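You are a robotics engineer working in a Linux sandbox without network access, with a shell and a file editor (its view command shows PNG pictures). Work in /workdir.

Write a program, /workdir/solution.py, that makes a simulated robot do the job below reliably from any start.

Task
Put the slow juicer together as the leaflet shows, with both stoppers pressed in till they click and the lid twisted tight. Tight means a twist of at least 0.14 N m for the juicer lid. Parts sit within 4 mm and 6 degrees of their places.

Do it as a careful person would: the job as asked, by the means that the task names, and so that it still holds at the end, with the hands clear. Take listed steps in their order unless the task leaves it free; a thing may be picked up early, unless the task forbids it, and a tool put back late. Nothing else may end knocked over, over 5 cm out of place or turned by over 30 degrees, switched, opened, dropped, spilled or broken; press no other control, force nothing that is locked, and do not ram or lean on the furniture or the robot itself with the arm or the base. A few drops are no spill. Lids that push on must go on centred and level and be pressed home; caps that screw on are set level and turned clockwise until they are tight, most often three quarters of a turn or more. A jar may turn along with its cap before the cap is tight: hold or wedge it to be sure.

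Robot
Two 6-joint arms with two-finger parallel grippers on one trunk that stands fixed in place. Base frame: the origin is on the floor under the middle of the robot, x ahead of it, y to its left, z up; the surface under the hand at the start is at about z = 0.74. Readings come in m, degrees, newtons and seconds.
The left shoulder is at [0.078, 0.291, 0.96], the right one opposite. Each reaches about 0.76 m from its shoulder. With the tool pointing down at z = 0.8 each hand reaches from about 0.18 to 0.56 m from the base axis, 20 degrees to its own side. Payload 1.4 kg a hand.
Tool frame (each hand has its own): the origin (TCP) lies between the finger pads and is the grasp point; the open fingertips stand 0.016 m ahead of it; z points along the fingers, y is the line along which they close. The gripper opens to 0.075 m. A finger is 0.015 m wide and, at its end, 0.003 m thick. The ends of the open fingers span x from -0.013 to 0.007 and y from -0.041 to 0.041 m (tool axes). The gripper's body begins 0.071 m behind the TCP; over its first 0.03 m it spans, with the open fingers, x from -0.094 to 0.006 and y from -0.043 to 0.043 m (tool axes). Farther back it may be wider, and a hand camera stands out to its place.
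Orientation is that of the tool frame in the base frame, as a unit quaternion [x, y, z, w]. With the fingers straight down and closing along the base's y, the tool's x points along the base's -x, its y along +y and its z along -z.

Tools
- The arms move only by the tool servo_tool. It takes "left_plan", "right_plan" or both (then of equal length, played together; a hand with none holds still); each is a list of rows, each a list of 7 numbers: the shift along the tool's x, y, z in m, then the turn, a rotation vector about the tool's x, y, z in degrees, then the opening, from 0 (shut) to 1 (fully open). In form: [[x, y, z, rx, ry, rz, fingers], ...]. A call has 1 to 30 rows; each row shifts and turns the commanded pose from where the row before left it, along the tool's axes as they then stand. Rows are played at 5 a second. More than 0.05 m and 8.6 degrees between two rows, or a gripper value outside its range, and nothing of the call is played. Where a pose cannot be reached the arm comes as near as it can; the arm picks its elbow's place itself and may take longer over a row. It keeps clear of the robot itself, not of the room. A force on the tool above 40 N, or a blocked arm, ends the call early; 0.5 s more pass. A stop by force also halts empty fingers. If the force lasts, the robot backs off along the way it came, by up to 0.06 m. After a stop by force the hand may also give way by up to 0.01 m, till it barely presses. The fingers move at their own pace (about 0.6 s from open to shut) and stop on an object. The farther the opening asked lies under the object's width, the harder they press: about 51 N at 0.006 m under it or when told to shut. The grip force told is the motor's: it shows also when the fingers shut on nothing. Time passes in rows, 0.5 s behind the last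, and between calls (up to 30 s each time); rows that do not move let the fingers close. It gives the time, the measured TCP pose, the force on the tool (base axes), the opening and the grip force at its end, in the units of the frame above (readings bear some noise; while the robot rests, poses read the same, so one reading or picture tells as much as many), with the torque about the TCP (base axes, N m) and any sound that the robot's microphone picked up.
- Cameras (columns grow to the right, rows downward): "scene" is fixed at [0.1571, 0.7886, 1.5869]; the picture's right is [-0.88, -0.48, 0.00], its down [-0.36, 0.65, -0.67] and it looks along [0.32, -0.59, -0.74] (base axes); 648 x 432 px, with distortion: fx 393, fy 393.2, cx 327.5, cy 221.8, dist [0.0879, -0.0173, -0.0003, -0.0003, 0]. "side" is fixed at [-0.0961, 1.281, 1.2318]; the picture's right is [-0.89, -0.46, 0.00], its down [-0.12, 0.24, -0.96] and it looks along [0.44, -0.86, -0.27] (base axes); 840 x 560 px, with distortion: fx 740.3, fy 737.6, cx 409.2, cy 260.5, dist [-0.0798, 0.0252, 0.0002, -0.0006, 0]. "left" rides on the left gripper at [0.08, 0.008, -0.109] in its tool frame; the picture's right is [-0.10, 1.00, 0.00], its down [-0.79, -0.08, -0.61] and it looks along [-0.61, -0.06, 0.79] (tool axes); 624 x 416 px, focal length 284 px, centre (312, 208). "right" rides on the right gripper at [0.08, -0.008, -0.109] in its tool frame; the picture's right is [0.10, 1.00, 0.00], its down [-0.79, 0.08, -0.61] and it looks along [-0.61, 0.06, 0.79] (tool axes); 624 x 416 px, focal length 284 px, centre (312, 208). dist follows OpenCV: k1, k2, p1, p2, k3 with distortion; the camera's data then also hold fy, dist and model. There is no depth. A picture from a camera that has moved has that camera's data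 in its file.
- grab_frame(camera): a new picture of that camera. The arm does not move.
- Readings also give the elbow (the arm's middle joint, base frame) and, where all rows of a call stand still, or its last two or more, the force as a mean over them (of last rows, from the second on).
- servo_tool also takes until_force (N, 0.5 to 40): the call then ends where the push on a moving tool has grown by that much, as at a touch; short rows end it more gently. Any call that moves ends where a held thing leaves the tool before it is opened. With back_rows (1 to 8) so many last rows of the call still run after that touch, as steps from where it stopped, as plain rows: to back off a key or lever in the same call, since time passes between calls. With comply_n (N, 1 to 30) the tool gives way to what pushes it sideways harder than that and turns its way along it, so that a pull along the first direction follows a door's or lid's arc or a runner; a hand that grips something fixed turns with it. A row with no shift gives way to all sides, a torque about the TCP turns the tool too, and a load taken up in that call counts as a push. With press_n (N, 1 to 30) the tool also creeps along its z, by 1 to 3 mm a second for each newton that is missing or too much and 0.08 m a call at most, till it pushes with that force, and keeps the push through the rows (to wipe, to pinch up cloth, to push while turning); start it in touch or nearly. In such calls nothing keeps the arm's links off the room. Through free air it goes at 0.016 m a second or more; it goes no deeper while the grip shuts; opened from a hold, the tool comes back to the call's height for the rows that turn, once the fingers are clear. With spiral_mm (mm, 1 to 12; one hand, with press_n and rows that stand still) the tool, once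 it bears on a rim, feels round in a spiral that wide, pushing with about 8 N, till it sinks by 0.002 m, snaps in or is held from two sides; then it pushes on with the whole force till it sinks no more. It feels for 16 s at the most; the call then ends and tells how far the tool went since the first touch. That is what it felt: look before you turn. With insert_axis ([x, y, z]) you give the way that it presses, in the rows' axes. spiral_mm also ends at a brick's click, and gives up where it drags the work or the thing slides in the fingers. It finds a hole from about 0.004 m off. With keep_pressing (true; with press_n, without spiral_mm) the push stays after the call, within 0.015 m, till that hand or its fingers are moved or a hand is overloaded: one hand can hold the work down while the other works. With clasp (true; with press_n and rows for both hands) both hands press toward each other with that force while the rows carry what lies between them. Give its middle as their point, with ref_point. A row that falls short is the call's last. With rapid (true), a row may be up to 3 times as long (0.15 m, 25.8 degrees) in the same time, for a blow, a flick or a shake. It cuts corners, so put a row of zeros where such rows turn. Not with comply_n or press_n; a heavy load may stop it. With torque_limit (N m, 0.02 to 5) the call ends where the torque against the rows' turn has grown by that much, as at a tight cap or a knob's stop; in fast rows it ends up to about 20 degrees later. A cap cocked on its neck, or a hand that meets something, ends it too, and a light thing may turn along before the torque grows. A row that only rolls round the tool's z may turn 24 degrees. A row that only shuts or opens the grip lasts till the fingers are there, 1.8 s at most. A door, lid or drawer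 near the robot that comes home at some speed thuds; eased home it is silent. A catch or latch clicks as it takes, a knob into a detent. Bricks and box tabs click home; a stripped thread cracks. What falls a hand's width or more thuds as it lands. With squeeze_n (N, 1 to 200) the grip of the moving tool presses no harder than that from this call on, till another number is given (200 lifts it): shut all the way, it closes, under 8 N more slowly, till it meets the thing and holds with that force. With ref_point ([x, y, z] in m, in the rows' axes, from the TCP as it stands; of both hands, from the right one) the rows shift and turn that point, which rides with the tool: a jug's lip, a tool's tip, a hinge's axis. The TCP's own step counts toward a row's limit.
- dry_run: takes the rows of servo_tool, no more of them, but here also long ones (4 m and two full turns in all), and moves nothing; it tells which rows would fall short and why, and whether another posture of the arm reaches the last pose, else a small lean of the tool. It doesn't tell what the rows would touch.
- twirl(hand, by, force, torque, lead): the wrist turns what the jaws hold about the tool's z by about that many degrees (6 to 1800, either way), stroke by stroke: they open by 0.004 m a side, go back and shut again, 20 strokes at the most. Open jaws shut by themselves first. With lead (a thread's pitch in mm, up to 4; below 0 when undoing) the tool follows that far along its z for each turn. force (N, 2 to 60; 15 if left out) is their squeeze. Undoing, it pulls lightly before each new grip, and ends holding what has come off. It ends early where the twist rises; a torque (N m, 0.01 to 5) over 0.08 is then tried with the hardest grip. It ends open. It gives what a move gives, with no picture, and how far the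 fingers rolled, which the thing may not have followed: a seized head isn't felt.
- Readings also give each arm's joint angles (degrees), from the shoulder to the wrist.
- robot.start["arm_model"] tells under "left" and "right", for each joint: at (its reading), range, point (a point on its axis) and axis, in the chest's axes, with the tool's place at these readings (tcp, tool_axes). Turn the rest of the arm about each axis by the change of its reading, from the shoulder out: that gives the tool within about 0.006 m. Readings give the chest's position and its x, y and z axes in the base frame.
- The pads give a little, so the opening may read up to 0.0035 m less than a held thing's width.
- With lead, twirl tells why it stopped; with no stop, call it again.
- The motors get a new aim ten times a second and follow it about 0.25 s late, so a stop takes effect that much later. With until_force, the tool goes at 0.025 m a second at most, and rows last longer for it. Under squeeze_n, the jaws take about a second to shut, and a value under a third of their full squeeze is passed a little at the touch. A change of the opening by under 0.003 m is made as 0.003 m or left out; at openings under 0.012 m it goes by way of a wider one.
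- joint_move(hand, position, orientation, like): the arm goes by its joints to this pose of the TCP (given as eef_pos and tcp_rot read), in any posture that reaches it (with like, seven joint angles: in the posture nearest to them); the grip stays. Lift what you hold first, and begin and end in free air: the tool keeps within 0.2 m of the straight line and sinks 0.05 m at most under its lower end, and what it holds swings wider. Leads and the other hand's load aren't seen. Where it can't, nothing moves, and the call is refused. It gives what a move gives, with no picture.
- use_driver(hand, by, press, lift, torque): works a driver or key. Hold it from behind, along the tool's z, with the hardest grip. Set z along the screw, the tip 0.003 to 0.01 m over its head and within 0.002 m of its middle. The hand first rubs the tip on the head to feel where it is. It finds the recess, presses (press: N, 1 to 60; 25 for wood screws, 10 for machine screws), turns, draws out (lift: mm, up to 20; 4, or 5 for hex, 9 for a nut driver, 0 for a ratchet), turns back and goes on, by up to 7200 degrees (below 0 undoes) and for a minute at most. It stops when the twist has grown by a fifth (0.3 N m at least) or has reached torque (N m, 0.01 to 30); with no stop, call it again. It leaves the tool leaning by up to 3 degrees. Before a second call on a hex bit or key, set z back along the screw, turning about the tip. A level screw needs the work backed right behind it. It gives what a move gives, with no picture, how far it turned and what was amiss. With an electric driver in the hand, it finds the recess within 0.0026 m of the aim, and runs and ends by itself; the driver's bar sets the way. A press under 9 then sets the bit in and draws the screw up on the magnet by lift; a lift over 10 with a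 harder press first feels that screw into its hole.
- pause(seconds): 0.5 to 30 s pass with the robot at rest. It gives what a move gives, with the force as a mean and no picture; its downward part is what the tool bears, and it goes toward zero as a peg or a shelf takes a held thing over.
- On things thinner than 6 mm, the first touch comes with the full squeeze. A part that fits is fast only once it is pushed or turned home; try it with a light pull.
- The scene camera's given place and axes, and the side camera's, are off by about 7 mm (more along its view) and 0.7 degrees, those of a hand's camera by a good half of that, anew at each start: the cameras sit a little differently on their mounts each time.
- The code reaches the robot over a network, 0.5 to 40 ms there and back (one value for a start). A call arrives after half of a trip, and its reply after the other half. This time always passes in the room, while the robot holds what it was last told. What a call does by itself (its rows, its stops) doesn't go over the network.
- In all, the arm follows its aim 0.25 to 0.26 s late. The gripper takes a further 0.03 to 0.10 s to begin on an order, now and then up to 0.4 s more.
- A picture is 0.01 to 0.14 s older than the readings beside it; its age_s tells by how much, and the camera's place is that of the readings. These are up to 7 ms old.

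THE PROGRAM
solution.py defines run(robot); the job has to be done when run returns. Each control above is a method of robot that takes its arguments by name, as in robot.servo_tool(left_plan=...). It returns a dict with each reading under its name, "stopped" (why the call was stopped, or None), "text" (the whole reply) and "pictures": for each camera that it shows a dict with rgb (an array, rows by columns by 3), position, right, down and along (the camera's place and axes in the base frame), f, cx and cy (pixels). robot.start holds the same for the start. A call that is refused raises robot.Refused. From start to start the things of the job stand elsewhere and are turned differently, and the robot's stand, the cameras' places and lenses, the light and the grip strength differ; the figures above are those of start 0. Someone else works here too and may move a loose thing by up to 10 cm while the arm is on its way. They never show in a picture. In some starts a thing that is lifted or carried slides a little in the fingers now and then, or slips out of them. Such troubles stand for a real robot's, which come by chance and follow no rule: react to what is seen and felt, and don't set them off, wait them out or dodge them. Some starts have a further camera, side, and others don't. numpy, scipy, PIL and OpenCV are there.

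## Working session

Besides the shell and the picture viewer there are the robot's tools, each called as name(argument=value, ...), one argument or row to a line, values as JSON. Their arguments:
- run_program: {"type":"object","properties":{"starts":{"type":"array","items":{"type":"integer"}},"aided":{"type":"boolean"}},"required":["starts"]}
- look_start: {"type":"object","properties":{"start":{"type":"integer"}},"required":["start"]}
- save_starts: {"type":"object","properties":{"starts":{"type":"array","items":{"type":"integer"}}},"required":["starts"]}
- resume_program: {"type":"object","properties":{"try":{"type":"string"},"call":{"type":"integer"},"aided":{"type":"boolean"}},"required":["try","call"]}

Start 0 reads:
time: 0.0
left_eef_pos: [0.2914, 0.1642, 1.0047]
left_tcp_rot: [0.002, 1.0, 0.001, 0.001]
left_wrist_force: [-0.5, 0.1, 0.6]
left_ft_torque: [0.02, -0.01, 0.0]
left_finger_gap: 0.0749
left_finger_force: 0.0
left_joint angles: [26.4, 7.8, 0.0, 90.6, 81.5, 90.2, 26.2]
left_elbow: [0.1101, 0.2752, 1.222]
right_eef_pos: [0.28, -0.4314, 1.0023]
right_tcp_rot: [0.001, 1.0, -0.004, -0.001]
right_wrist_force: [0.7, 0.2, 0.2]
right_ft_torque: [-0.03, -0.01, 0.01]
right_finger_gap: 0.0749
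right_finger_force: 0.1
right_joint angles: [-26.2, 5.0, 0.0, 94.3, 80.6, 90.5, -26.1]
right_elbow: [0.099, -0.319, 1.223]
chest position: [-0.0, -0.0001, 0.96]
chest axes: [[1.0, -0.0002, 0.0], [0.0002, 1.0, 0.0], [0.0, 0.0, 1.0]]
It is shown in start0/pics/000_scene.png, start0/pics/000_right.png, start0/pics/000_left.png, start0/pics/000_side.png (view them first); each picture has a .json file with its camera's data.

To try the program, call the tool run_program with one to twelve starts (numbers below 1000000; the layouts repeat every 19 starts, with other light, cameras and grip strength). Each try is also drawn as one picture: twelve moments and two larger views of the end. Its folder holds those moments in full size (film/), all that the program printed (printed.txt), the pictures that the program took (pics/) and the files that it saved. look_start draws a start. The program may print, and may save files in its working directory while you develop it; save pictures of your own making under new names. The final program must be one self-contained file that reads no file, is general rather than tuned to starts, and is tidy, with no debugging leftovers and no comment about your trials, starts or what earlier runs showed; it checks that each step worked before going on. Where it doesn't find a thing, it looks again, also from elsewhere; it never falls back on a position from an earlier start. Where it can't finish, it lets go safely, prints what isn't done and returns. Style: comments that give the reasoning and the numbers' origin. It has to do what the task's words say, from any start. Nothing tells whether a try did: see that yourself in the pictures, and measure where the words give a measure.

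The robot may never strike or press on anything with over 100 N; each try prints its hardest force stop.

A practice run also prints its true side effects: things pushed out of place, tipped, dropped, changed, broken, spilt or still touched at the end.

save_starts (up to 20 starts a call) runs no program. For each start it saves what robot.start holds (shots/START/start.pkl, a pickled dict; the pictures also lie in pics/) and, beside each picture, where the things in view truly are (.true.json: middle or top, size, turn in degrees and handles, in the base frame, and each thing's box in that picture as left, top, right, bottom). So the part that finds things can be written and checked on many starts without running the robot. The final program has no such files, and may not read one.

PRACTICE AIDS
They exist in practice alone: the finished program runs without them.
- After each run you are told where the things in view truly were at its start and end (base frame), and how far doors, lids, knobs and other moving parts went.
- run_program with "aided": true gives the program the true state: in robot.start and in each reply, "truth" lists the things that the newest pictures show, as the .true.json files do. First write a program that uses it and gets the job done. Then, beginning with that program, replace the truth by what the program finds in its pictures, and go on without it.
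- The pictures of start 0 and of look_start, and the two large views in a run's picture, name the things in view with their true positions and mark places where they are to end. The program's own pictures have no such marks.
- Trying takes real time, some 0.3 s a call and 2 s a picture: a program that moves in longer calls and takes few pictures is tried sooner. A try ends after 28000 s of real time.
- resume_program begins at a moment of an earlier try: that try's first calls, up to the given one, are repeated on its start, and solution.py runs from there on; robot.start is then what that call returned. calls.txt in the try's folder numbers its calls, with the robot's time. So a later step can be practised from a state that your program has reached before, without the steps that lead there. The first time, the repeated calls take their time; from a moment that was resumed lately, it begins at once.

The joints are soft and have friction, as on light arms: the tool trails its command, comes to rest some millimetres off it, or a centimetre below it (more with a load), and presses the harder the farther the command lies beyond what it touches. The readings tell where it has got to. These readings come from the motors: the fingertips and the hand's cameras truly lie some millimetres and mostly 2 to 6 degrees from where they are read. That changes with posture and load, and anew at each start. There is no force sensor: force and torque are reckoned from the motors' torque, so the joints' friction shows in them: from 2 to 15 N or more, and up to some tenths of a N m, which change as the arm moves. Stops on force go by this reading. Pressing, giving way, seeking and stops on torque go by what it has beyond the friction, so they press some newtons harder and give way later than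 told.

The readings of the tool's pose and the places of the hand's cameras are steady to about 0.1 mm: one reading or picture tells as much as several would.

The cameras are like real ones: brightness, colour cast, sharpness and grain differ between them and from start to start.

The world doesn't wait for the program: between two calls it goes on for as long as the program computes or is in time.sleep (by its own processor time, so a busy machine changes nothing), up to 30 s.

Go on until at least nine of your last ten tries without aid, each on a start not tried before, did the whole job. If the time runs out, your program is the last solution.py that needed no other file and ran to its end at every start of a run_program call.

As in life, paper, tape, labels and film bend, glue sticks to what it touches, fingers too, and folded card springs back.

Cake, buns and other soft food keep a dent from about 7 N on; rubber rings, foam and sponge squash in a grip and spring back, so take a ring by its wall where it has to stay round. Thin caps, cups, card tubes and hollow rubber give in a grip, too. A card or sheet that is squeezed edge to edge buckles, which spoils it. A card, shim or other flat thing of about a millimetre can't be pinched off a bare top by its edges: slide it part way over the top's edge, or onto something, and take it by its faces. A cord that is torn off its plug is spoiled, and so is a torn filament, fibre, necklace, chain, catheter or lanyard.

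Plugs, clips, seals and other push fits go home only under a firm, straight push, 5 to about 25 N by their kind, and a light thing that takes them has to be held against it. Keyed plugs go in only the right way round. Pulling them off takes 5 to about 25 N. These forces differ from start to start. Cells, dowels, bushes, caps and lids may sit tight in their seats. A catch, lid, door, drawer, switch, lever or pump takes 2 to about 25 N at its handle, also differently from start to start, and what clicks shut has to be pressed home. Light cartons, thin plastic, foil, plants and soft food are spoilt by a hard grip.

```bash
cd /workdir; ls -laR . | head -50; cat start0/pics/*.json; nproc; free -g; python3 -V; pip list 2>/dev/null
```

```text
.:
total 16
drwxr-xr-x  4 agent agent 4096 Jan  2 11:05 .
drwxr-xr-x 22 root  root  4096 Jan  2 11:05 ..
drwxr-xr-x  2 agent agent 4096 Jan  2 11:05 pics
drwxr-xr-x  3 agent agent 4096 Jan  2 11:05 start0

./pics:
total 8
drwxr-xr-x 2 agent agent 4096 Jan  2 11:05 .
drwxr-xr-x 4 agent agent 4096 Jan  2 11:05 ..

./start0:
total 12
drwxr-xr-x 3 agent agent 4096 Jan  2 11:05 .
drwxr-xr-x 4 agent agent 4096 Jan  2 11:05 ..
drwxr-xr-x 2 agent agent 4096 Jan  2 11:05 pics

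./start0/pics:
total 1652
drwxr-xr-x 2 agent agent   4096 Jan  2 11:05 .
drwxr-xr-x 3 agent agent   4096 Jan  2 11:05 ..
-rw-r--r-- 1 agent agent    199 Jan  1  1970 000_left.json
-rw-r--r-- 1 agent agent 364284 Jan  1  1970 000_left.png
-rw-r--r-- 1 agent agent    200 Jan  1  1970 000_right.json
-rw-r--r-- 1 agent agent 284366 Jan  1  1970 000_right.png
-rw-r--r-- 1 agent agent    278 Jan  1  1970 000_scene.json
-rw-r--r-- 1 agent agent 424394 Jan  1  1970 000_scene.png
-rw-r--r-- 1 agent agent    278 Jan  1  1970 000_side.json
-rw-r--r-- 1 agent agent 588060 Jan  1  1970 000_side.png
{"position": [0.2107, 0.1719, 1.114], "right": [0.1012, 0.9948, -0.0001], "down": [0.7862, -0.0799, 0.6127], "along": [0.6095, -0.0621, -0.7903], "f": 284.4, "cx": 312.0, "cy": 208.0, "age_s": 0.028}{"position": [0.2012, -0.4372, 1.1114], "right": [-0.0953, 0.9954, -0.0109], "down": [0.7893, 0.0822, 0.6085], "along": [0.6066, 0.0494, -0.7934], "f": 284.4, "cx": 312.0, "cy": 208.0, "age_s": 0.033}{"position": [0.1571, 0.7886, 1.5869], "right": [-0.8772, -0.4801, 0.0], "down": [-0.3573, 0.653, -0.6678], "along": [0.3206, -0.5858, -0.7444], "f": 393.0, "cx": 327.5, "cy": 221.8, "fy": 393.2, "dist": [0.0879, -0.0173, -0.0003, -0.0003, 0], "model": "radial", "age_s": 0.089}{"position": [-0.0961, 1.281, 1.2318], "right": [-0.8899, -0.4562, 0.0], "down": [-0.1233, 0.2404, -0.9628], "along": [0.4392, -0.8568, -0.2702], "f": 740.3, "cx": 409.2, "cy": 260.5, "fy": 737.6, "dist": [-0.0798, 0.0252, 0.0002, -0.0006, 0], "model": "radial", "age_s": 0.042}2
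               total        used        free      shared  buff/cache   available
Mem:               3           0           3           0           0           3
Swap:              0           0           0
Python 3.13.15
```

View /workdir/start0/pics/000_scene.png

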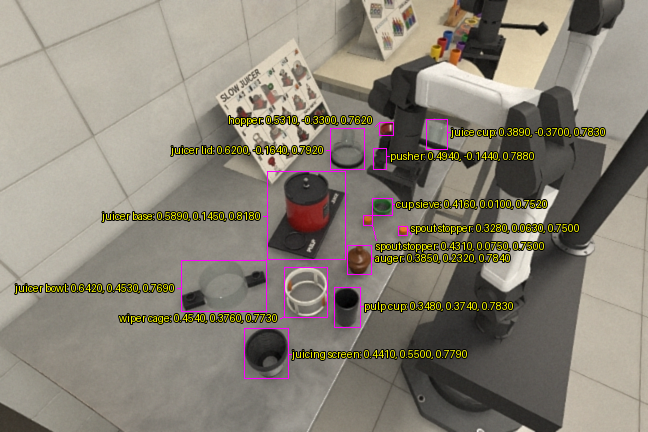

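View /workdir/start0/pics/000_right.png

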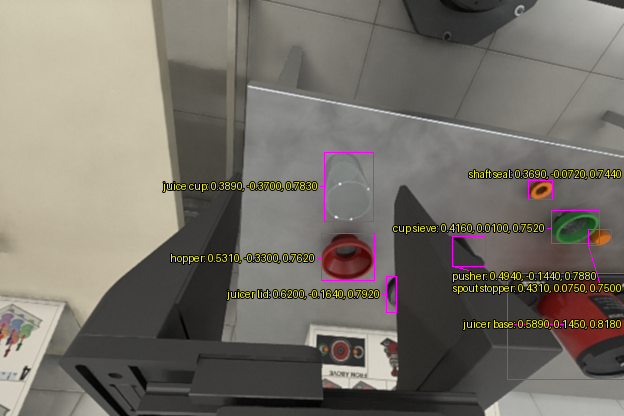

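View /workdir/start0/pics/000_left.png

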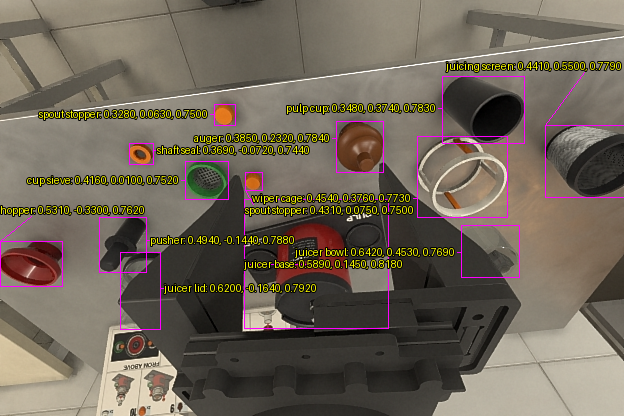

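View /workdir/start0/pics/000_side.png

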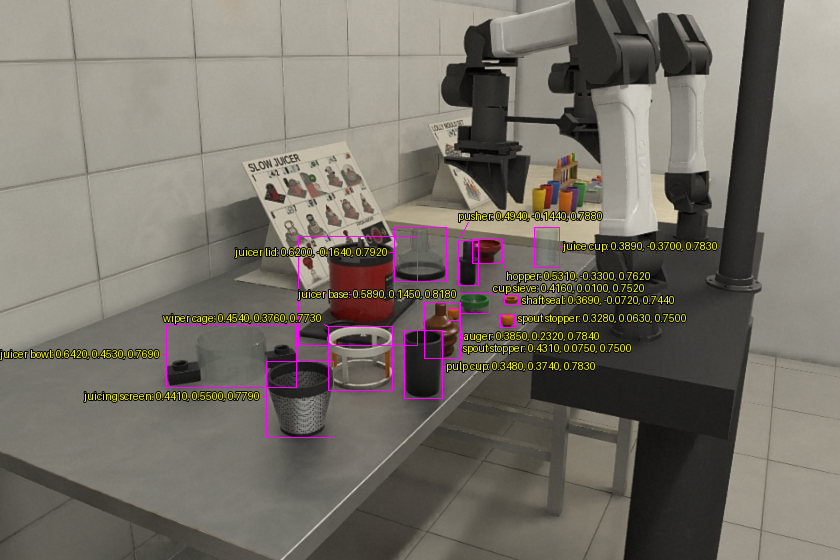

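save_starts(
  starts=[0,1,2,3,4,5,6,7,8,9,10,11,12,13,14,15,16,17,18],
)

```text
shots/0: start.pkl, pics/000_scene.true.json, pics/000_right.true.json, pics/000_left.true.json, pics/000_side.true.json
shots/1: start.pkl, pics/000_scene.true.json, pics/000_right.true.json, pics/000_left.true.json, pics/000_side.true.json
shots/2: start.pkl, pics/000_scene.true.json, pics/000_right.true.json, pics/000_left.true.json, pics/000_side.true.json
shots/3: start.pkl, pics/000_scene.true.json, pics/000_right.true.json, pics/000_left.true.json, pics/000_side.true.json
shots/4: start.pkl, pics/000_scene.true.json, pics/000_right.true.json, pics/000_left.true.json, pics/000_side.true.json
shots/5: start.pkl, pics/000_scene.true.json, pics/000_right.true.json, pics/000_left.true.json, pics/000_side.true.json
shots/6: start.pkl, pics/000_scene.true.json, pics/000_right.true.json, pics/000_left.true.json, pics/000_side.true.json
shots/7: start.pkl, pics/000_scene.true.json, pics/000_right.true.json, pics/000_left.true.json, pics/000_side.true.json
shots/8: start.pkl, pics/000_scene.true.json, pics/000_right.true.json, pics/000_left.true.json, pics/000_side.true.json
shots/9: start.pkl, pics/000_scene.true.json, pics/000_right.true.json, pics/000_left.true.json, pics/000_side.true.json
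shots/10: start.pkl, pics/000_scene.true.json, pics/000_right.true.json, pics/000_left.true.json, pics/000_side.true.json
shots/11: start.pkl, pics/000_scene.true.json, pics/000_right.true.json, pics/000_left.true.json, pics/000_side.true.json
shots/12: start.pkl, pics/000_scene.true.json, pics/000_right.true.json, pics/000_left.true.json, pics/000_side.true.json
shots/13: start.pkl, pics/000_scene.true.json, pics/000_right.true.json, pics/000_left.true.json, pics/000_side.true.json
shots/14: start.pkl, pics/000_scene.true.json, pics/000_right.true.json, pics/000_left.true.json, pics/000_side.true.json
shots/15: start.pkl, pics/000_scene.true.json, pics/000_right.true.json, pics/000_left.true.json, pics/000_side.true.json
shots/16: start.pkl, pics/000_scene.true.json, pics/000_right.true.json, pics/000_left.true.json, pics/000_side.true.json
shots/17: start.pkl, pics/000_scene.true.json, pics/000_right.true.json, pics/000_left.true.json, pics/000_side.true.json
shots/18: start.pkl, pics/000_scene.true.json, pics/000_right.true.json, pics/000_left.true.json, pics/000_side.true.json
```

```bash
cd /workdir; ls shots/0 shots/0/pics; cat shots/0/pics/000_scene.true.json; echo; python3 -c "
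import pickle
s=pickle.load(open('shots/0/start.pkl','rb'))
for k,v in s.items():
    if k!='pictures': print(k,':',v)
for k,v in s['pictures'].items():
    print(k,{a:(b if a!='rgb' else b.shape) for a,b in v.items()})
"; python3 -c "
import cv2,scipy,numpy;print(cv2.__version__,scipy.__version__,numpy.__version__)"; python3 -c "import matplotlib"; python3 -c "import sklearn"; python3 -c "import torch"; which gcc g++ cc
```

```text
shots/0:
pics
start.pkl

shots/0/pics:
000_left.json
000_left.png
000_left.true.json
000_right.json
000_right.png
000_right.true.json
000_scene.json
000_scene.png
000_scene.true.json
000_side.json
000_side.png
000_side.true.json
{"time_s": 0.0, "things": [{"name": "juicer base", "centre": [0.589, 0.145, 0.818], "size": [0.27, 0.14, 0.157], "yaw": -80.0, "tilt": 0, "foot_top_z": [0.74, 0.897], "box": [267, 171, 345, 259]}, {"name": "juice cup", "centre": [0.389, -0.37, 0.783], "size": [0.057, 0.056, 0.085], "yaw": 37.0, "tilt": 0, "foot_top_z": [0.74, 0.825], "box": [426, 119, 447, 149]}, {"name": "pulp cup", "centre": [0.348, 0.374, 0.783], "size": [0.057, 0.056, 0.085], "yaw": 19.0, "tilt": 0, "foot_top_z": [0.74, 0.825], "box": [334, 287, 360, 327]}, {"name": "cup sieve", "centre": [0.416, 0.01, 0.752], "size": [0.058, 0.057, 0.025], "yaw": -77.0, "tilt": 0, "foot_top_z": [0.74, 0.765], "box": [372, 198, 392, 215]}, {"name": "juicer bowl", "centre": [0.642, 0.453, 0.769], "size": [0.2, 0.108, 0.058], "yaw": -129.0, "tilt": 0, "foot_top_z": [0.74, 0.798], "box": [181, 260, 266, 311]}, {"name": "shaft seal", "centre": [0.369, -0.072, 0.744], "size": [0.028, 0.027, 0.008], "yaw": -175.0, "tilt": 0, "foot_top_z": [0.74, 0.748]}, {"name": "wiper cage", "centre": [0.454, 0.376, 0.773], "size": [0.099, 0.099, 0.066], "yaw": -88.0, "tilt": 0, "foot_top_z":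 [0.74, 0.806], "box": [284, 267, 327, 317]}, {"name": "juicing screen", "centre": [0.441, 0.55, 0.779], "size": [0.086, 0.086, 0.078], "yaw": 132.0, "tilt": 0, "foot_top_z": [0.74, 0.818], "box": [244, 328, 288, 378]}, {"name": "auger", "centre": [0.385, 0.232, 0.784], "size": [0.06, 0.06, 0.088], "yaw": -171.0, "tilt": 0, "foot_top_z": [0.74, 0.828], "box": [347, 245, 371, 274]}, {"name": "hopper", "centre": [0.531, -0.33, 0.762], "size": [0.085, 0.085, 0.044], "yaw": -109.0, "tilt": 0, "foot_top_z": [0.74, 0.784], "box": [379, 122, 393, 135]}, {"name": "pusher", "centre": [0.494, -0.144, 0.788], "size": [0.044, 0.044, 0.096], "yaw": 0.0, "tilt": 0, "foot_top_z": [0.74, 0.836], "box": [373, 148, 386, 169]}, {"name": "spout stopper", "centre": [0.431, 0.075, 0.75], "size": [0.024, 0.024, 0.02], "yaw": -13.0, "tilt": 0, "foot_top_z": [0.74, 0.76], "box": [363, 215, 372, 225]}, {"name": "spout stopper", "centre": [0.328, 0.063, 0.75], "size": [0.024, 0.024, 0.02], "yaw": -126.0, "tilt": 0, "foot_top_z": [0.74, 0.76], "box": [398, 226, 407, 235]}, {"name": "juicer lid", "centre": [0.62, -0.164, 0.792], "size": [0.117, 0.117, 0.105], "yaw": -167.0, "tilt": 0, "foot_top_z": [0.74, 0.845], "box": [330, 128, 364, 169]}]}
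stopped : None
text : time: 0.0
left_eef_pos: [0.2914, 0.1642, 1.0047]
left_tcp_rot: [0.002, 1.0, 0.001, 0.001]
left_wrist_force: [-0.5, 0.1, 0.6]
left_ft_torque: [0.02, -0.01, 0.0]
left_finger_gap: 0.0749
left_finger_force: 0.0
left_joint angles: [26.4, 7.8, 0.0, 90.6, 81.5, 90.2, 26.2]
left_elbow: [0.1101, 0.2752, 1.222]
right_eef_pos: [0.28, -0.4314, 1.0023]
right_tcp_rot: [0.001, 1.0, -0.004, -0.001]
right_wrist_force: [0.7, 0.2, 0.2]
right_ft_torque: [-0.03, -0.01, 0.01]
right_finger_gap: 0.0749
right_finger_force: 0.1
right_joint angles: [-26.2, 5.0, 0.0, 94.3, 80.6, 90.5, -26.1]
right_elbow: [0.099, -0.319, 1.223]
chest position: [-0.0, -0.0001, 0.96]
chest axes: [[1.0, -0.0002, 0.0], [0.0002, 1.0, 0.0], [0.0, 0.0, 1.0]]
time : 0.0
left_eef_pos : [0.2914, 0.1642, 1.0047]
left_tcp_rot : [0.002, 1.0, 0.001, 0.001]
left_wrist_force : [-0.5, 0.1, 0.6]
left_ft_torque : [0.02, -0.01, 0.0]
left_finger_gap : 0.0749
left_finger_force : 0.0
left_joint angles : [26.4, 7.8, 0.0, 90.6, 81.5, 90.2, 26.2]
left_elbow : [0.1101, 0.2752, 1.222]
right_eef_pos : [0.28, -0.4314, 1.0023]
right_tcp_rot : [0.001, 1.0, -0.004, -0.001]
right_wrist_force : [0.7, 0.2, 0.2]
right_ft_torque : [-0.03, -0.01, 0.01]
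right_finger_gap : 0.0749
right_finger_force : 0.1
right_joint angles : [-26.2, 5.0, 0.0, 94.3, 80.6, 90.5, -26.1]
right_elbow : [0.099, -0.319, 1.223]
chest position : [-0.0, -0.0001, 0.96]
chest axes : [[1.0, -0.0002, 0.0], [0.0002, 1.0, 0.0], [0.0, 0.0, 1.0]]
arm_model : {'left': {'at': [26.37, 7.82, 0.0, 90.64, 81.52, 90.18, 26.2], 'range': [[-148.0, 173.0], [-88.0, 118.0], [0.0, 0.0], [2.0, 175.0], [-88.0, 88.0], [2.0, 178.0], [-118.0, 118.0]], 'point': [[0.06, 0.3, -0.0409], [0.0779, 0.2911, 0.0], [0.0779, 0.2911, 0.0], [0.1101, 0.2751, 0.2615], [0.3351, 0.1636, 0.2849], [0.3705, 0.1461, 0.2109], [0.3352, 0.1637, 0.1756]], 'axis': [[0.0, 0.0, -1.0], [0.4441, 0.896, 0.0], [0.0, 0.0, 0.0], [0.4441, 0.896, 0.0], [0.4441, 0.896, 0.0], [0.896, -0.4441, 0.0005], [-0.0018, -0.0025, 1.0]], 'slides': [False, False, False, False, False, False, False], 'tcp': [0.2915, 0.1642, 0.0445], 'tool_axes': [[-1.0, 0.0029, -0.0018], [0.0029, 1.0, 0.0026], [0.0018, 0.0025, -1.0]]}, 'right': {'at': [-26.19, 5.01, 0.0, 94.34, 80.55, 90.5, -26.12], 'range': [[-148.0, 173.0], [-88.0, 118.0], [0.0, 0.0], [2.0, 175.0], [-88.0, 88.0], [2.0, 178.0], [-118.0, 118.0]], 'point': [[0.06, -0.3, -0.0409], [0.078, -0.3088, 0.0], [0.078, -0.3088, 0.0], [0.0987, -0.319, 0.263], [0.3243, -0.43, 0.2824], [0.3599, -0.4475, 0.2084], [0.3243, -0.4304, 0.1731]], 'axis': [[0.0, 0.0, 1.0], [0.4413, 0.8973, 0.0], [0.0, 0.0, 0.0], [0.4413, 0.8973, 0.0], [0.4413, 0.8973, 0.0], [-0.8973, 0.4413, -0.0016], [-0.0024, -0.0086, -1.0]], 'slides': [False, False, False, False, False, False, False], 'tcp': [0.28, -0.4314, 0.0422], 'tool_axes': [[-1.0, 0.0012, 0.0024], [0.0012, 1.0, -0.0086], [-0.0024, -0.0086, -1.0]]}}
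scene {'position': array([0.1571, 0.7886, 1.5869]), 'right': array([-0.8772, -0.4801,  0.    ]), 'down': array([-0.3573,  0.653 , -0.6678]), 'along': array([ 0.3206, -0.5858, -0.7444]), 'f': 393.0, 'cx': 327.5, 'cy': 221.8, 'fy': 393.2, 'dist': array([ 0.0879, -0.0173, -0.0003, -0.0003,  0.    ]), 'model': 'radial', 'age_s': 0.089, 'rgb': (432, 648, 3)}
right {'position': array([ 0.2012, -0.4372,  1.1114]), 'right': array([-0.0953,  0.9954, -0.0109]), 'down': array([0.7893, 0.0822, 0.6085]), 'along': array([ 0.6066,  0.0494, -0.7934]), 'f': 284.4, 'cx': 312.0, 'cy': 208.0, 'age_s': 0.033, 'rgb': (416, 624, 3)}
left {'position': array([0.2107, 0.1719, 1.114 ]), 'right': array([ 1.012e-01,  9.948e-01, -1.000e-04]), 'down': array([ 0.7862, -0.0799,  0.6127]), 'along': array([ 0.6095, -0.0621, -0.7903]), 'f': 284.4, 'cx': 312.0, 'cy': 208.0, 'age_s': 0.028, 'rgb': (416, 624, 3)}
side {'position': array([-0.0961,  1.281 ,  1.2318]), 'right': array([-0.8899, -0.4562,  0.    ]), 'down': array([-0.1233,  0.2404, -0.9628]), 'along': array([ 0.4392, -0.8568, -0.2702]), 'f': 740.3, 'cx': 409.2, 'cy': 260.5, 'fy': 737.6, 'dist': array([-0.0798,  0.0252,  0.0002, -0.0006,  0.    ]), 'model': 'radial', 'age_s': 0.042, 'rgb': (560, 840, 3)}
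4.12.0 1.16.1 2.3.5Traceback (most recent call last):
  File "<string>", line 1, in <module>
    import matplotlib
ModuleNotFoundError: No module named 'matplotlib'
Traceback (most recent call last):
  File "<string>", line 1, in <module>
    import sklearn
ModuleNotFoundError: No module named 'sklearn'
Traceback (most recent call last):
  File "<string>", line 1, in <module>
    import torch
ModuleNotFoundError: No module named 'torch'
which: no gcc in (/usr/local/sbin:/usr/local/bin:/usr/sbin:/usr/bin:/sbin:/bin)
which: no g++ in (/usr/local/sbin:/usr/local/bin:/usr/sbin:/usr/bin:/sbin:/bin)
which: no cc in (/usr/local/sbin:/usr/local/bin:/usr/sbin:/usr/bin:/sbin:/bin)
```

```bash
cd /workdir; mkdir -p tmp; python3 -c "
import pickle,cv2,numpy as np
ims=[]
for i in range(19):
    s=pickle.load(open(f'shots/{i}/start.pkl','rb'))
    p=s['pictures']['scene']
    print(i,list(s['pictures']),p['position'],p['along'],p['f'],p['rgb'].shape, s['left_eef_pos'],s['right_eef_pos'],s['chest position'])
    im=p['rgb'][:,:,::-1].copy()
    im=cv2.resize(im,(648,432))
    cv2.putText(im,str(i),(5,25),0,1,(0,0,255),2)
    ims.append(im)
ims+= [ims[0]*0]*5
for k in range(4):
    cv2.imwrite(f'tmp/m{k}.png',np.vstack([np.hstack(ims[k*6+r*3:k*6+r*3+3]) for r in range(2)]))
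"
python3 -c "
import json,glob
for i in range(19):
    d={}
    for f in glob.glob(f'/workdir/shots/{i}/pics/*.true.json'):
        for t in json.load(open(f))['things']:
            d[(t['name'],tuple(t['centre']))]=t
    print('---',i)
    for k in sorted(d):
        t=d[k];print('  ',t['name'],t['centre'],t['size'],t['yaw'],t['tilt'],t['foot_top_z'])
" | head -120
```

```text
0 ['scene', 'right', 'left', 'side'] [0.1571 0.7886 1.5869] [ 0.3206 -0.5858 -0.7444] 393.0 (432, 648, 3) [0.2914, 0.1642, 1.0047] [0.28, -0.4314, 1.0023] [-0.0, -0.0001, 0.96]
1 ['scene', 'right', 'left', 'side'] [-0.1473  1.1745  1.6033] [ 0.3879 -0.7283 -0.5649] 583.0 (432, 648, 3) [0.3037, 0.1408, 1.0056] [0.2779, -0.4358, 1.0039] [-0.0003, -0.0, 0.96]
2 ['scene', 'right', 'left', 'side'] [-0.2783  0.7009  1.7326] [ 0.4841 -0.5562 -0.6755] 583.0 (432, 648, 3) [0.3078, 0.2992, 1.0264] [0.3156, -0.2991, 1.0261] [-0.0001, -0.0001, 0.9599]
3 ['scene', 'right', 'left', 'side'] [ 0.394  -0.8309  1.5285] [ 0.1207  0.7266 -0.6764] 476.3 (432, 648, 3) [0.2655, 0.4524, 1.0043] [0.2909, -0.1645, 1.0055] [0.0, 0.0001, 0.96]
4 ['scene', 'right', 'left', 'side'] [0.6578 0.6441 1.6663] [-0.2531 -0.5935 -0.764 ] 453.5 (432, 648, 3) [0.2716, 0.0363, 1.0046] [0.3239, -0.2251, 1.0051] [0.0, -0.0, 0.9601]
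5 ['scene', 'right', 'left', 'side'] [ 0.6335 -0.7312  1.4326] [-0.2644  0.7092 -0.6535] 422.0 (432, 648, 3) [0.3007, 0.1437, 1.0059] [0.2587, -0.0896, 1.0055] [0.0, 0.0, 0.96]
6 ['scene', 'right', 'left', 'side'] [0.5518 0.5865 1.7585] [-0.1112 -0.5095 -0.8532] 377.3 (432, 648, 3) [0.2902, 0.4164, 1.0038] [0.3023, -0.2529, 1.0057] [0.0, -0.0, 0.9601]
7 ['scene', 'right', 'left', 'side'] [-0.1298  1.141   2.212 ] [ 0.305  -0.5841 -0.7522] 583.0 (432, 648, 3) [0.3259, 0.2236, 1.0045] [0.2774, -0.4365, 1.0015] [0.0001, 0.0001, 0.9599]
8 ['scene', 'right', 'left', 'side'] [ 0.3126 -0.8252  1.5719] [ 0.1414  0.6565 -0.741 ] 433.9 (432, 648, 3) [0.2715, 0.0265, 1.0052] [0.2815, -0.1789, 1.0044] [0.0, 0.0001, 0.96]
9 ['scene', 'right', 'left', 'side'] [ 0.4627 -0.6249  1.6969] [ 0.0101  0.5388 -0.8424] 443.1 (432, 648, 3) [0.2618, 0.0799, 1.0045] [0.2447, -0.4784, 1.0029] [0.0, 0.0, 0.96]
10 ['scene', 'right', 'left', 'side'] [ 0.8327 -0.5594  1.6054] [-0.3648  0.5099 -0.7791] 384.0 (432, 648, 3) [0.2895, 0.1674, 1.0055] [0.2848, -0.4259, 1.0042] [0.0002, 0.0001, 0.9599]
11 ['scene', 'right', 'left', 'side'] [0.0852 0.766  1.5443] [ 0.2984 -0.6466 -0.7021] 453.3 (432, 648, 3) [0.2665, 0.0625, 1.0055] [0.3086, -0.1296, 1.0056] [-0.0002, 0.0001, 0.96]
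12 ['scene', 'right', 'left', 'side'] [ 0.2987 -0.5412  1.7118] [ 0.1986  0.54   -0.8179] 480.7 (432, 648, 3) [0.2894, 0.1673, 1.0047] [0.2768, -0.4372, 1.0033] [-0.0001, 0.0001, 0.9599]
13 ['scene', 'right', 'left', 'side'] [ 0.0919 -1.0767  1.5796] [ 0.3299  0.7584 -0.5622] 583.0 (432, 648, 3) [0.2571, 0.0905, 1.0048] [0.3024, -0.1407, 1.0047] [-0.0001, -0.0, 0.9599]
14 ['scene', 'right', 'left', 'side'] [ 0.1257 -0.6653  2.0095] [ 0.222   0.4727 -0.8528] 583.0 (432, 648, 3) [0.311, 0.1208, 1.0047] [0.2943, -0.1599, 1.0046] [0.0002, 0.0001, 0.9599]
15 ['scene', 'right', 'left', 'side'] [ 0.0461 -1.1173  1.6178] [ 0.2935  0.7643 -0.5742] 583.0 (432, 648, 3) [0.2878, 0.4228, 1.0033] [0.3202, -0.2311, 1.0056] [-0.0, 0.0, 0.9601]
16 ['scene', 'right', 'left', 'side'] [ 0.7541 -0.9331  1.7164] [-0.2556  0.6912 -0.6759] 583.0 (432, 648, 3) [0.3248, 0.2243, 1.0057] [0.2663, -0.0574, 1.0059] [-0.0001, 0.0002, 0.9601]
17 ['scene', 'right', 'left', 'side'] [-0.0065 -0.832   1.5285] [ 0.4165  0.6038 -0.6797] 536.4 (432, 648, 3) [0.2995, 0.3952, 1.0012] [0.3052, -0.2504, 1.0046] [-0.0, 0.0, 0.9599]
18 ['scene', 'right', 'left', 'side'] [ 0.6124 -0.5051  1.7428] [-0.2524  0.3836 -0.8883] 390.3 (432, 648, 3) [0.2577, 0.0933, 1.0055] [0.2917, -0.1617, 1.0058] [0.0001, -0.0, 0.9601]
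--- 0
   auger [0.385, 0.232, 0.784] [0.06, 0.06, 0.088] -171.0 0 [0.74, 0.828]
   cup sieve [0.416, 0.01, 0.752] [0.058, 0.057, 0.025] -77.0 0 [0.74, 0.765]
   hopper [0.531, -0.33, 0.762] [0.085, 0.085, 0.044] -109.0 0 [0.74, 0.784]
   juice cup [0.389, -0.37, 0.783] [0.057, 0.056, 0.085] 37.0 0 [0.74, 0.825]
   juicer base [0.589, 0.145, 0.818] [0.27, 0.14, 0.157] -80.0 0 [0.74, 0.897]
   juicer bowl [0.642, 0.453, 0.769] [0.2, 0.108, 0.058] -129.0 0 [0.74, 0.798]
   juicer lid [0.62, -0.164, 0.792] [0.117, 0.117, 0.105] -167.0 0 [0.74, 0.845]
   juicing screen [0.441, 0.55, 0.779] [0.086, 0.086, 0.078] 132.0 0 [0.74, 0.818]
   pulp cup [0.348, 0.374, 0.783] [0.057, 0.056, 0.085] 19.0 0 [0.74, 0.825]
   pusher [0.494, -0.144, 0.788] [0.044, 0.044, 0.096] 0.0 0 [0.74, 0.836]
   shaft seal [0.369, -0.072, 0.744] [0.028, 0.027, 0.008] -175.0 0 [0.74, 0.748]
   spout stopper [0.328, 0.063, 0.75] [0.024, 0.024, 0.02] -126.0 0 [0.74, 0.76]
   spout stopper [0.431, 0.075, 0.75] [0.024, 0.024, 0.02] -13.0 0 [0.74, 0.76]
   wiper cage [0.454, 0.376, 0.773] [0.099, 0.099, 0.066] -88.0 0 [0.74, 0.806]
--- 1
   auger [0.42, -0.039, 0.784] [0.06, 0.06, 0.088] -65.0 0 [0.74, 0.828]
   cup sieve [0.35, 0.155, 0.752] [0.058, 0.057, 0.025] -90.0 0 [0.74, 0.765]
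   hopper [0.631, -0.296, 0.762] [0.085, 0.085, 0.044] 136.0 0 [0.74, 0.784]
   juice cup [0.422, -0.285, 0.783] [0.057, 0.056, 0.085] -109.0 0 [0.74, 0.825]
   juicer base [0.55, 0.101, 0.818] [0.27, 0.14, 0.157] 5.0 0 [0.74, 0.897]
   juicer bowl [0.602, 0.351, 0.769] [0.2, 0.108, 0.058] -140.0 0 [0.74, 0.798]
   juicer lid [0.622, -0.065, 0.792] [0.117, 0.117, 0.105] -91.0 0 [0.74, 0.845]
   juicing screen [0.414, 0.619, 0.779] [0.086, 0.086, 0.078] 107.0 0 [0.74, 0.818]
   pulp cup [0.383, 0.234, 0.783] [0.057, 0.056, 0.085] 15.0 0 [0.74, 0.825]
   pusher [0.418, -0.127, 0.788] [0.044, 0.044, 0.096] -78.0 0 [0.74, 0.836]
   shaft seal [0.329, -0.094, 0.744] [0.028, 0.027, 0.008] -48.0 0 [0.74, 0.748]
   spout stopper [0.336, -0.148, 0.75] [0.024, 0.024, 0.02] 129.0 0 [0.74, 0.76]
   spout stopper [0.351, 0.094, 0.75] [0.024, 0.024, 0.02] -50.0 0 [0.74, 0.76]
   wiper cage [0.407, 0.432, 0.773] [0.099, 0.099, 0.066] -82.0 0 [0.74, 0.806]
--- 2
   auger [0.222, -0.224, 0.784] [0.06, 0.06, 0.088] -154.0 0 [0.74, 0.828]
   cup sieve [0.394, -0.155, 0.752] [0.058, 0.057, 0.025] 126.0 0 [0.74, 0.765]
   hopper [0.415, -0.494, 0.762] [0.085, 0.085, 0.044] 29.0 0 [0.74, 0.784]
   juice cup [0.338, -0.319, 0.783] [0.057, 0.056, 0.085] -7.0 0 [0.74, 0.825]
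   juicer base [0.427, -0.013, 0.818] [0.27, 0.14, 0.157] 178.0 0 [0.74, 0.897]
   juicer bowl [0.57, 0.186, 0.769] [0.2, 0.108, 0.058] 164.0 0 [0.74, 0.798]
   juicer leaflet [0.71, -0.307, 0.873] [0.42, 0.193, 0.265] -91.0 0 [0.74, 1.005]
   juicer lid [0.456, -0.285, 0.792] [0.117, 0.117, 0.105] -169.0 0 [0.74, 0.845]
   juicing screen [0.257, 0.319, 0.779] [0.086, 0.086, 0.078] 79.0 0 [0.74, 0.818]
   pulp cup [0.233, 0.068, 0.783] [0.057, 0.056, 0.085] -161.0 0 [0.74, 0.825]
   pusher [0.529, -0.512, 0.788] [0.044, 0.044, 0.096] 108.0 0 [0.74, 0.836]
   shaft seal [0.232, -0.115, 0.744] [0.028, 0.027, 0.008] 64.0 0 [0.74, 0.748]
   spout stopper [0.24, -0.374, 0.75] [0.024, 0.024, 0.02] 159.0 0 [0.74, 0.76]
   spout stopper [0.289, -0.456, 0.75] [0.024, 0.024, 0.02] 8.0 0 [0.74, 0.76]
   wiper cage [0.371, 0.178, 0.773] [0.099, 0.099, 0.066] -109.0 0 [0.74, 0.806]
--- 3
   auger [0.411, -0.051, 0.784] [0.06, 0.06, 0.088] -10.0 0 [0.74, 0.828]
   cup sieve [0.365, 0.072, 0.752] [0.058, 0.057, 0.025] 155.0 0 [0.74, 0.765]
   hopper [0.674, -0.428, 0.762] [0.085, 0.085, 0.044] 18.0 0 [0.74, 0.784]
   juice cup [0.537, -0.389, 0.783] [0.057, 0.056, 0.085] 9.0 0 [0.74, 0.825]
   juicer base [0.591, 0.053, 0.818] [0.27, 0.14, 0.157] 81.0 0 [0.74, 0.897]
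   juicer bowl [0.635, 0.39, 0.769] [0.2, 0.108, 0.058] 83.0 0 [0.74, 0.798]
   juicer lid [0.655, -0.26, 0.792] [0.117, 0.117, 0.105] 88.0 0 [0.74, 0.845]
   juicing screen [0.488, 0.419, 0.779] [0.086, 0.086, 0.078] -59.0 0 [0.74, 0.818]
   pulp cup [0.364, 0.409, 0.783] [0.057, 0.056, 0.085] 143.0 0 [0.74, 0.825]
   pusher [0.482, -0.238, 0.788] [0.044, 0.044, 0.096] -87.0 0 [0.74, 0.836]
   shaft seal [0.396, 0.172, 0.744] [0.028, 0.027, 0.008] 93.0 0 [0.74, 0.748]
   spout stopper [0.37, -0.132, 0.75] [0.024, 0.024, 0.02] 34.0 0 [0.74, 0.76]
   spout stopper [0.457, 0.132, 0.75] [0.024, 0.024, 0.02] 123.0 0 [0.74, 0.76]
   wiper cage [0.472, 0.267, 0.773] [0.099, 0.099, 0.066] 1.0 0 [0.74, 0.806]
--- 4
   auger [0.495, -0.375, 0.784] [0.06, 0.06, 0.088] -95.0 0 [0.74, 0.828]
   cup sieve [0.341, -0.293, 0.752] [0.058, 0.057, 0.025] -97.0 0 [0.74, 0.765]
   hopper [0.27, -0.387, 0.762] [0.085, 0.085, 0.044] -87.0 0 [0.74, 0.784]
   juice cup [0.268, -0.164, 0.783] [0.057, 0.056, 0.085] -89.0 0 [0.74, 0.825]
   juicer base [0.497, 0.002, 0.818] [0.27, 0.14, 0.157] -98.0 0 [0.74, 0.897]
   juicer bowl [0.554, 0.313, 0.769] [0.2, 0.108, 0.058] -12.0 0 [0.74, 0.798]
   juicer lid [0.512, -0.252, 0.792] [0.117, 0.117, 0.105] 100.0 0 [0.74, 0.845]
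   juicing screen [0.342, 0.417, 0.779] [0.086, 0.086, 0.078] 113.0 0 [0.74, 0.818]
   pulp cup [0.318, 0.107, 0.783] [0.057, 0.056, 0.085] 165.0 0 [0.74, 0.825]
   pusher [0.289, -0.016, 0.788] [0.044, 0.044, 0.096] 177.0 0 [0.74, 0.836]
   shaft seal [0.315, -0.086, 0.744] [0.028, 0.027, 0.008] 168.0 0 [0.74, 0.748]
   spout stopper [0.367, -0.119, 0.75] [0.024, 0.024, 0.02] -19.0 0 [0.74, 0.76]
   spout stopper [0.371, -0.071, 0.75] [0.024, 0.024, 0.02] 48.0 0 [0.74, 0.76]
   wiper cage [0.353, 0.253, 0.773] [0.099, 0.099, 0.066] -81.0 0 [0.74, 0.806]
--- 5
   auger [0.274, -0.27, 0.784] [0.06, 0.06, 0.088] 81.0 0 [0.74, 0.828]
   cup sieve [0.27, 0.073, 0.752] [0.058, 0.057, 0.025] -157.0 0 [0.74, 0.765]
   hopper [0.512, -0.36, 0.762] [0.085, 0.085, 0.044] -1.0 0 [0.74, 0.784]
   juice cup [0.311, -0.396, 0.783] [0.057, 0.056, 0.085] 150.0 0 [0.74, 0.825]
   juicer base [0.49, 0.11, 0.818] [0.27, 0.14, 0.157] 1.0 0 [0.74, 0.897]
   juicer bowl [0.554, 0.325, 0.769] [0.2, 0.108, 0.058] 171.0 0 [0.74, 0.798]
   juicer lid [0.453, -0.114, 0.792] [0.117, 0.117, 0.105] -4.0 0 [0.74, 0.845]
   juicing screen [0.242, 0.396, 0.779] [0.086, 0.086, 0.078] -152.0 0 [0.74, 0.818]
   pulp cup [0.204, 0.214, 0.783] [0.057, 0.056, 0.085] -94.0 0 [0.74, 0.825]
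   pusher [0.53, -0.256, 0.788] [0.044, 0.044, 0.096] 153.0 0 [0.74, 0.836]
   shaft seal [0.2, -0.026, 0.744] [0.028, 0.027, 0.008] 122.0 0 [0.74, 0.748]
   spout stopper [0.314, 0.161, 0.75] [0.024, 0.024, 0.02] -65.0 0 [0.74, 0.76]
   spout stopper [0.401, 0.002, 0.75] [0.024, 0.024, 0.02] 139.0 0 [0.74, 0.76]
   wiper cage [0.304, 0.252, 0.773] [0.099, 0.099, 0.066] -89.0 0 [0.74, 0.806]
--- 6
   auger [0.43, -0.047, 0.784] [0.06, 0.06, 0.088] -174.0 0 [0.74, 0.828]
   cup sieve [0.315, -0.059, 0.752] [0.058, 0.057, 0.025] -167.0 0 [0.74, 0.765]
   hopper [0.658, -0.494, 0.762] [0.085, 0.085, 0.044] -163.0 0 [0.74, 0.784]
   juice cup [0.443, -0.534, 0.783] [0.057, 0.056, 0.085] -170.0 0 [0.74, 0.825]
   juicer base [0.576, 0.033, 0.818] [0.27, 0.14, 0.157] -91.0 0 [0.74, 0.897]
   juicer bowl [0.642, 0.364, 0.769] [0.2, 0.108, 0.058] 32.0 0 [0.74, 0.798]
   juicer lid [0.563, -0.188, 0.792] [0.117, 0.117, 0.105] -93.0 0 [0.74, 0.845]
   juicing screen [0.385, 0.356, 0.779] [0.086, 0.086, 0.078] -26.0 0 [0.74, 0.818]
   pulp cup [0.36, 0.111, 0.783] [0.057, 0.056, 0.085] -91.0 0 [0.74, 0.825]
   pusher [0.348, -0.333, 0.788] [0.044, 0.044, 0.096] -80.0 0 [0.74, 0.836]
   shaft seal [0.324, 0.234, 0.744] [0.028, 0.027, 0.008] 161.0 0 [0.74, 0.748]
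   spout stopper [0.394, 0.045, 0.75] [0.024, 0.024, 0.02] 42.0 0 [0.74, 0.76]
   spout stopper [0.407, -0.367, 0.75] [0.024, 0.024, 0.02] -1.0 0 [0.74, 0.76]
   wiper cage [0.421, 0.222, 0.773] [0.099, 0.099, 0.066] -91.0 0 [0.74, 0.806]
--- 7
   auger [0.409, -0.091, 0.784] [0.06, 0.06, 0.088] 83.0 0 [0.74, 0.828]
   cup sieve [0.389, 0.096, 0.752] [0.058, 0.057, 0.025] 16.0 0 [0.74, 0.765]
   hopper [0.592, -0.372, 0.762] [0.085, 0.085, 0.044] -36.0 0 [0.74, 0.784]
   juice cup [0.385, -0.375, 0.783] [0.057, 0.056, 0.085] -148.0 0 [0.74, 0.825]
   juicer base [0.555, 0.076, 0.818] [0.27, 0.14, 0.157] -99.0 0 [0.74, 0.897]
   juicer bowl [0.597, 0.425, 0.769] [0.2, 0.108, 0.058] -113.0 0 [0.74, 0.798]
   juicer lid [0.599, -0.185, 0.792] [0.117, 0.117, 0.105] -78.0 0 [0.74, 0.845]
   juicing screen [0.372, 0.502, 0.779] [0.086, 0.086, 0.078] -151.0 0 [0.74, 0.818]
   pulp cup [0.379, 0.2, 0.783] [0.057, 0.056, 0.085] 104.0 0 [0.74, 0.825]
   pusher [0.445, -0.255, 0.788] [0.044, 0.044, 0.096] -8.0 0 [0.74, 0.836]
   shaft seal [0.431, 0.009, 0.744] [0.028, 0.027, 0.008] 71.0 0 [0.74, 0.748]
   spout stopper [0.301, 0.12, 0.75] [0.024, 0.024, 0.02] -37.0 0 [0.74, 0.76]
   spout stopper [0.316, 0.024, 0.75] [0.024, 0.024, 0.02] -146.0 0 [0.74, 0.76]
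```

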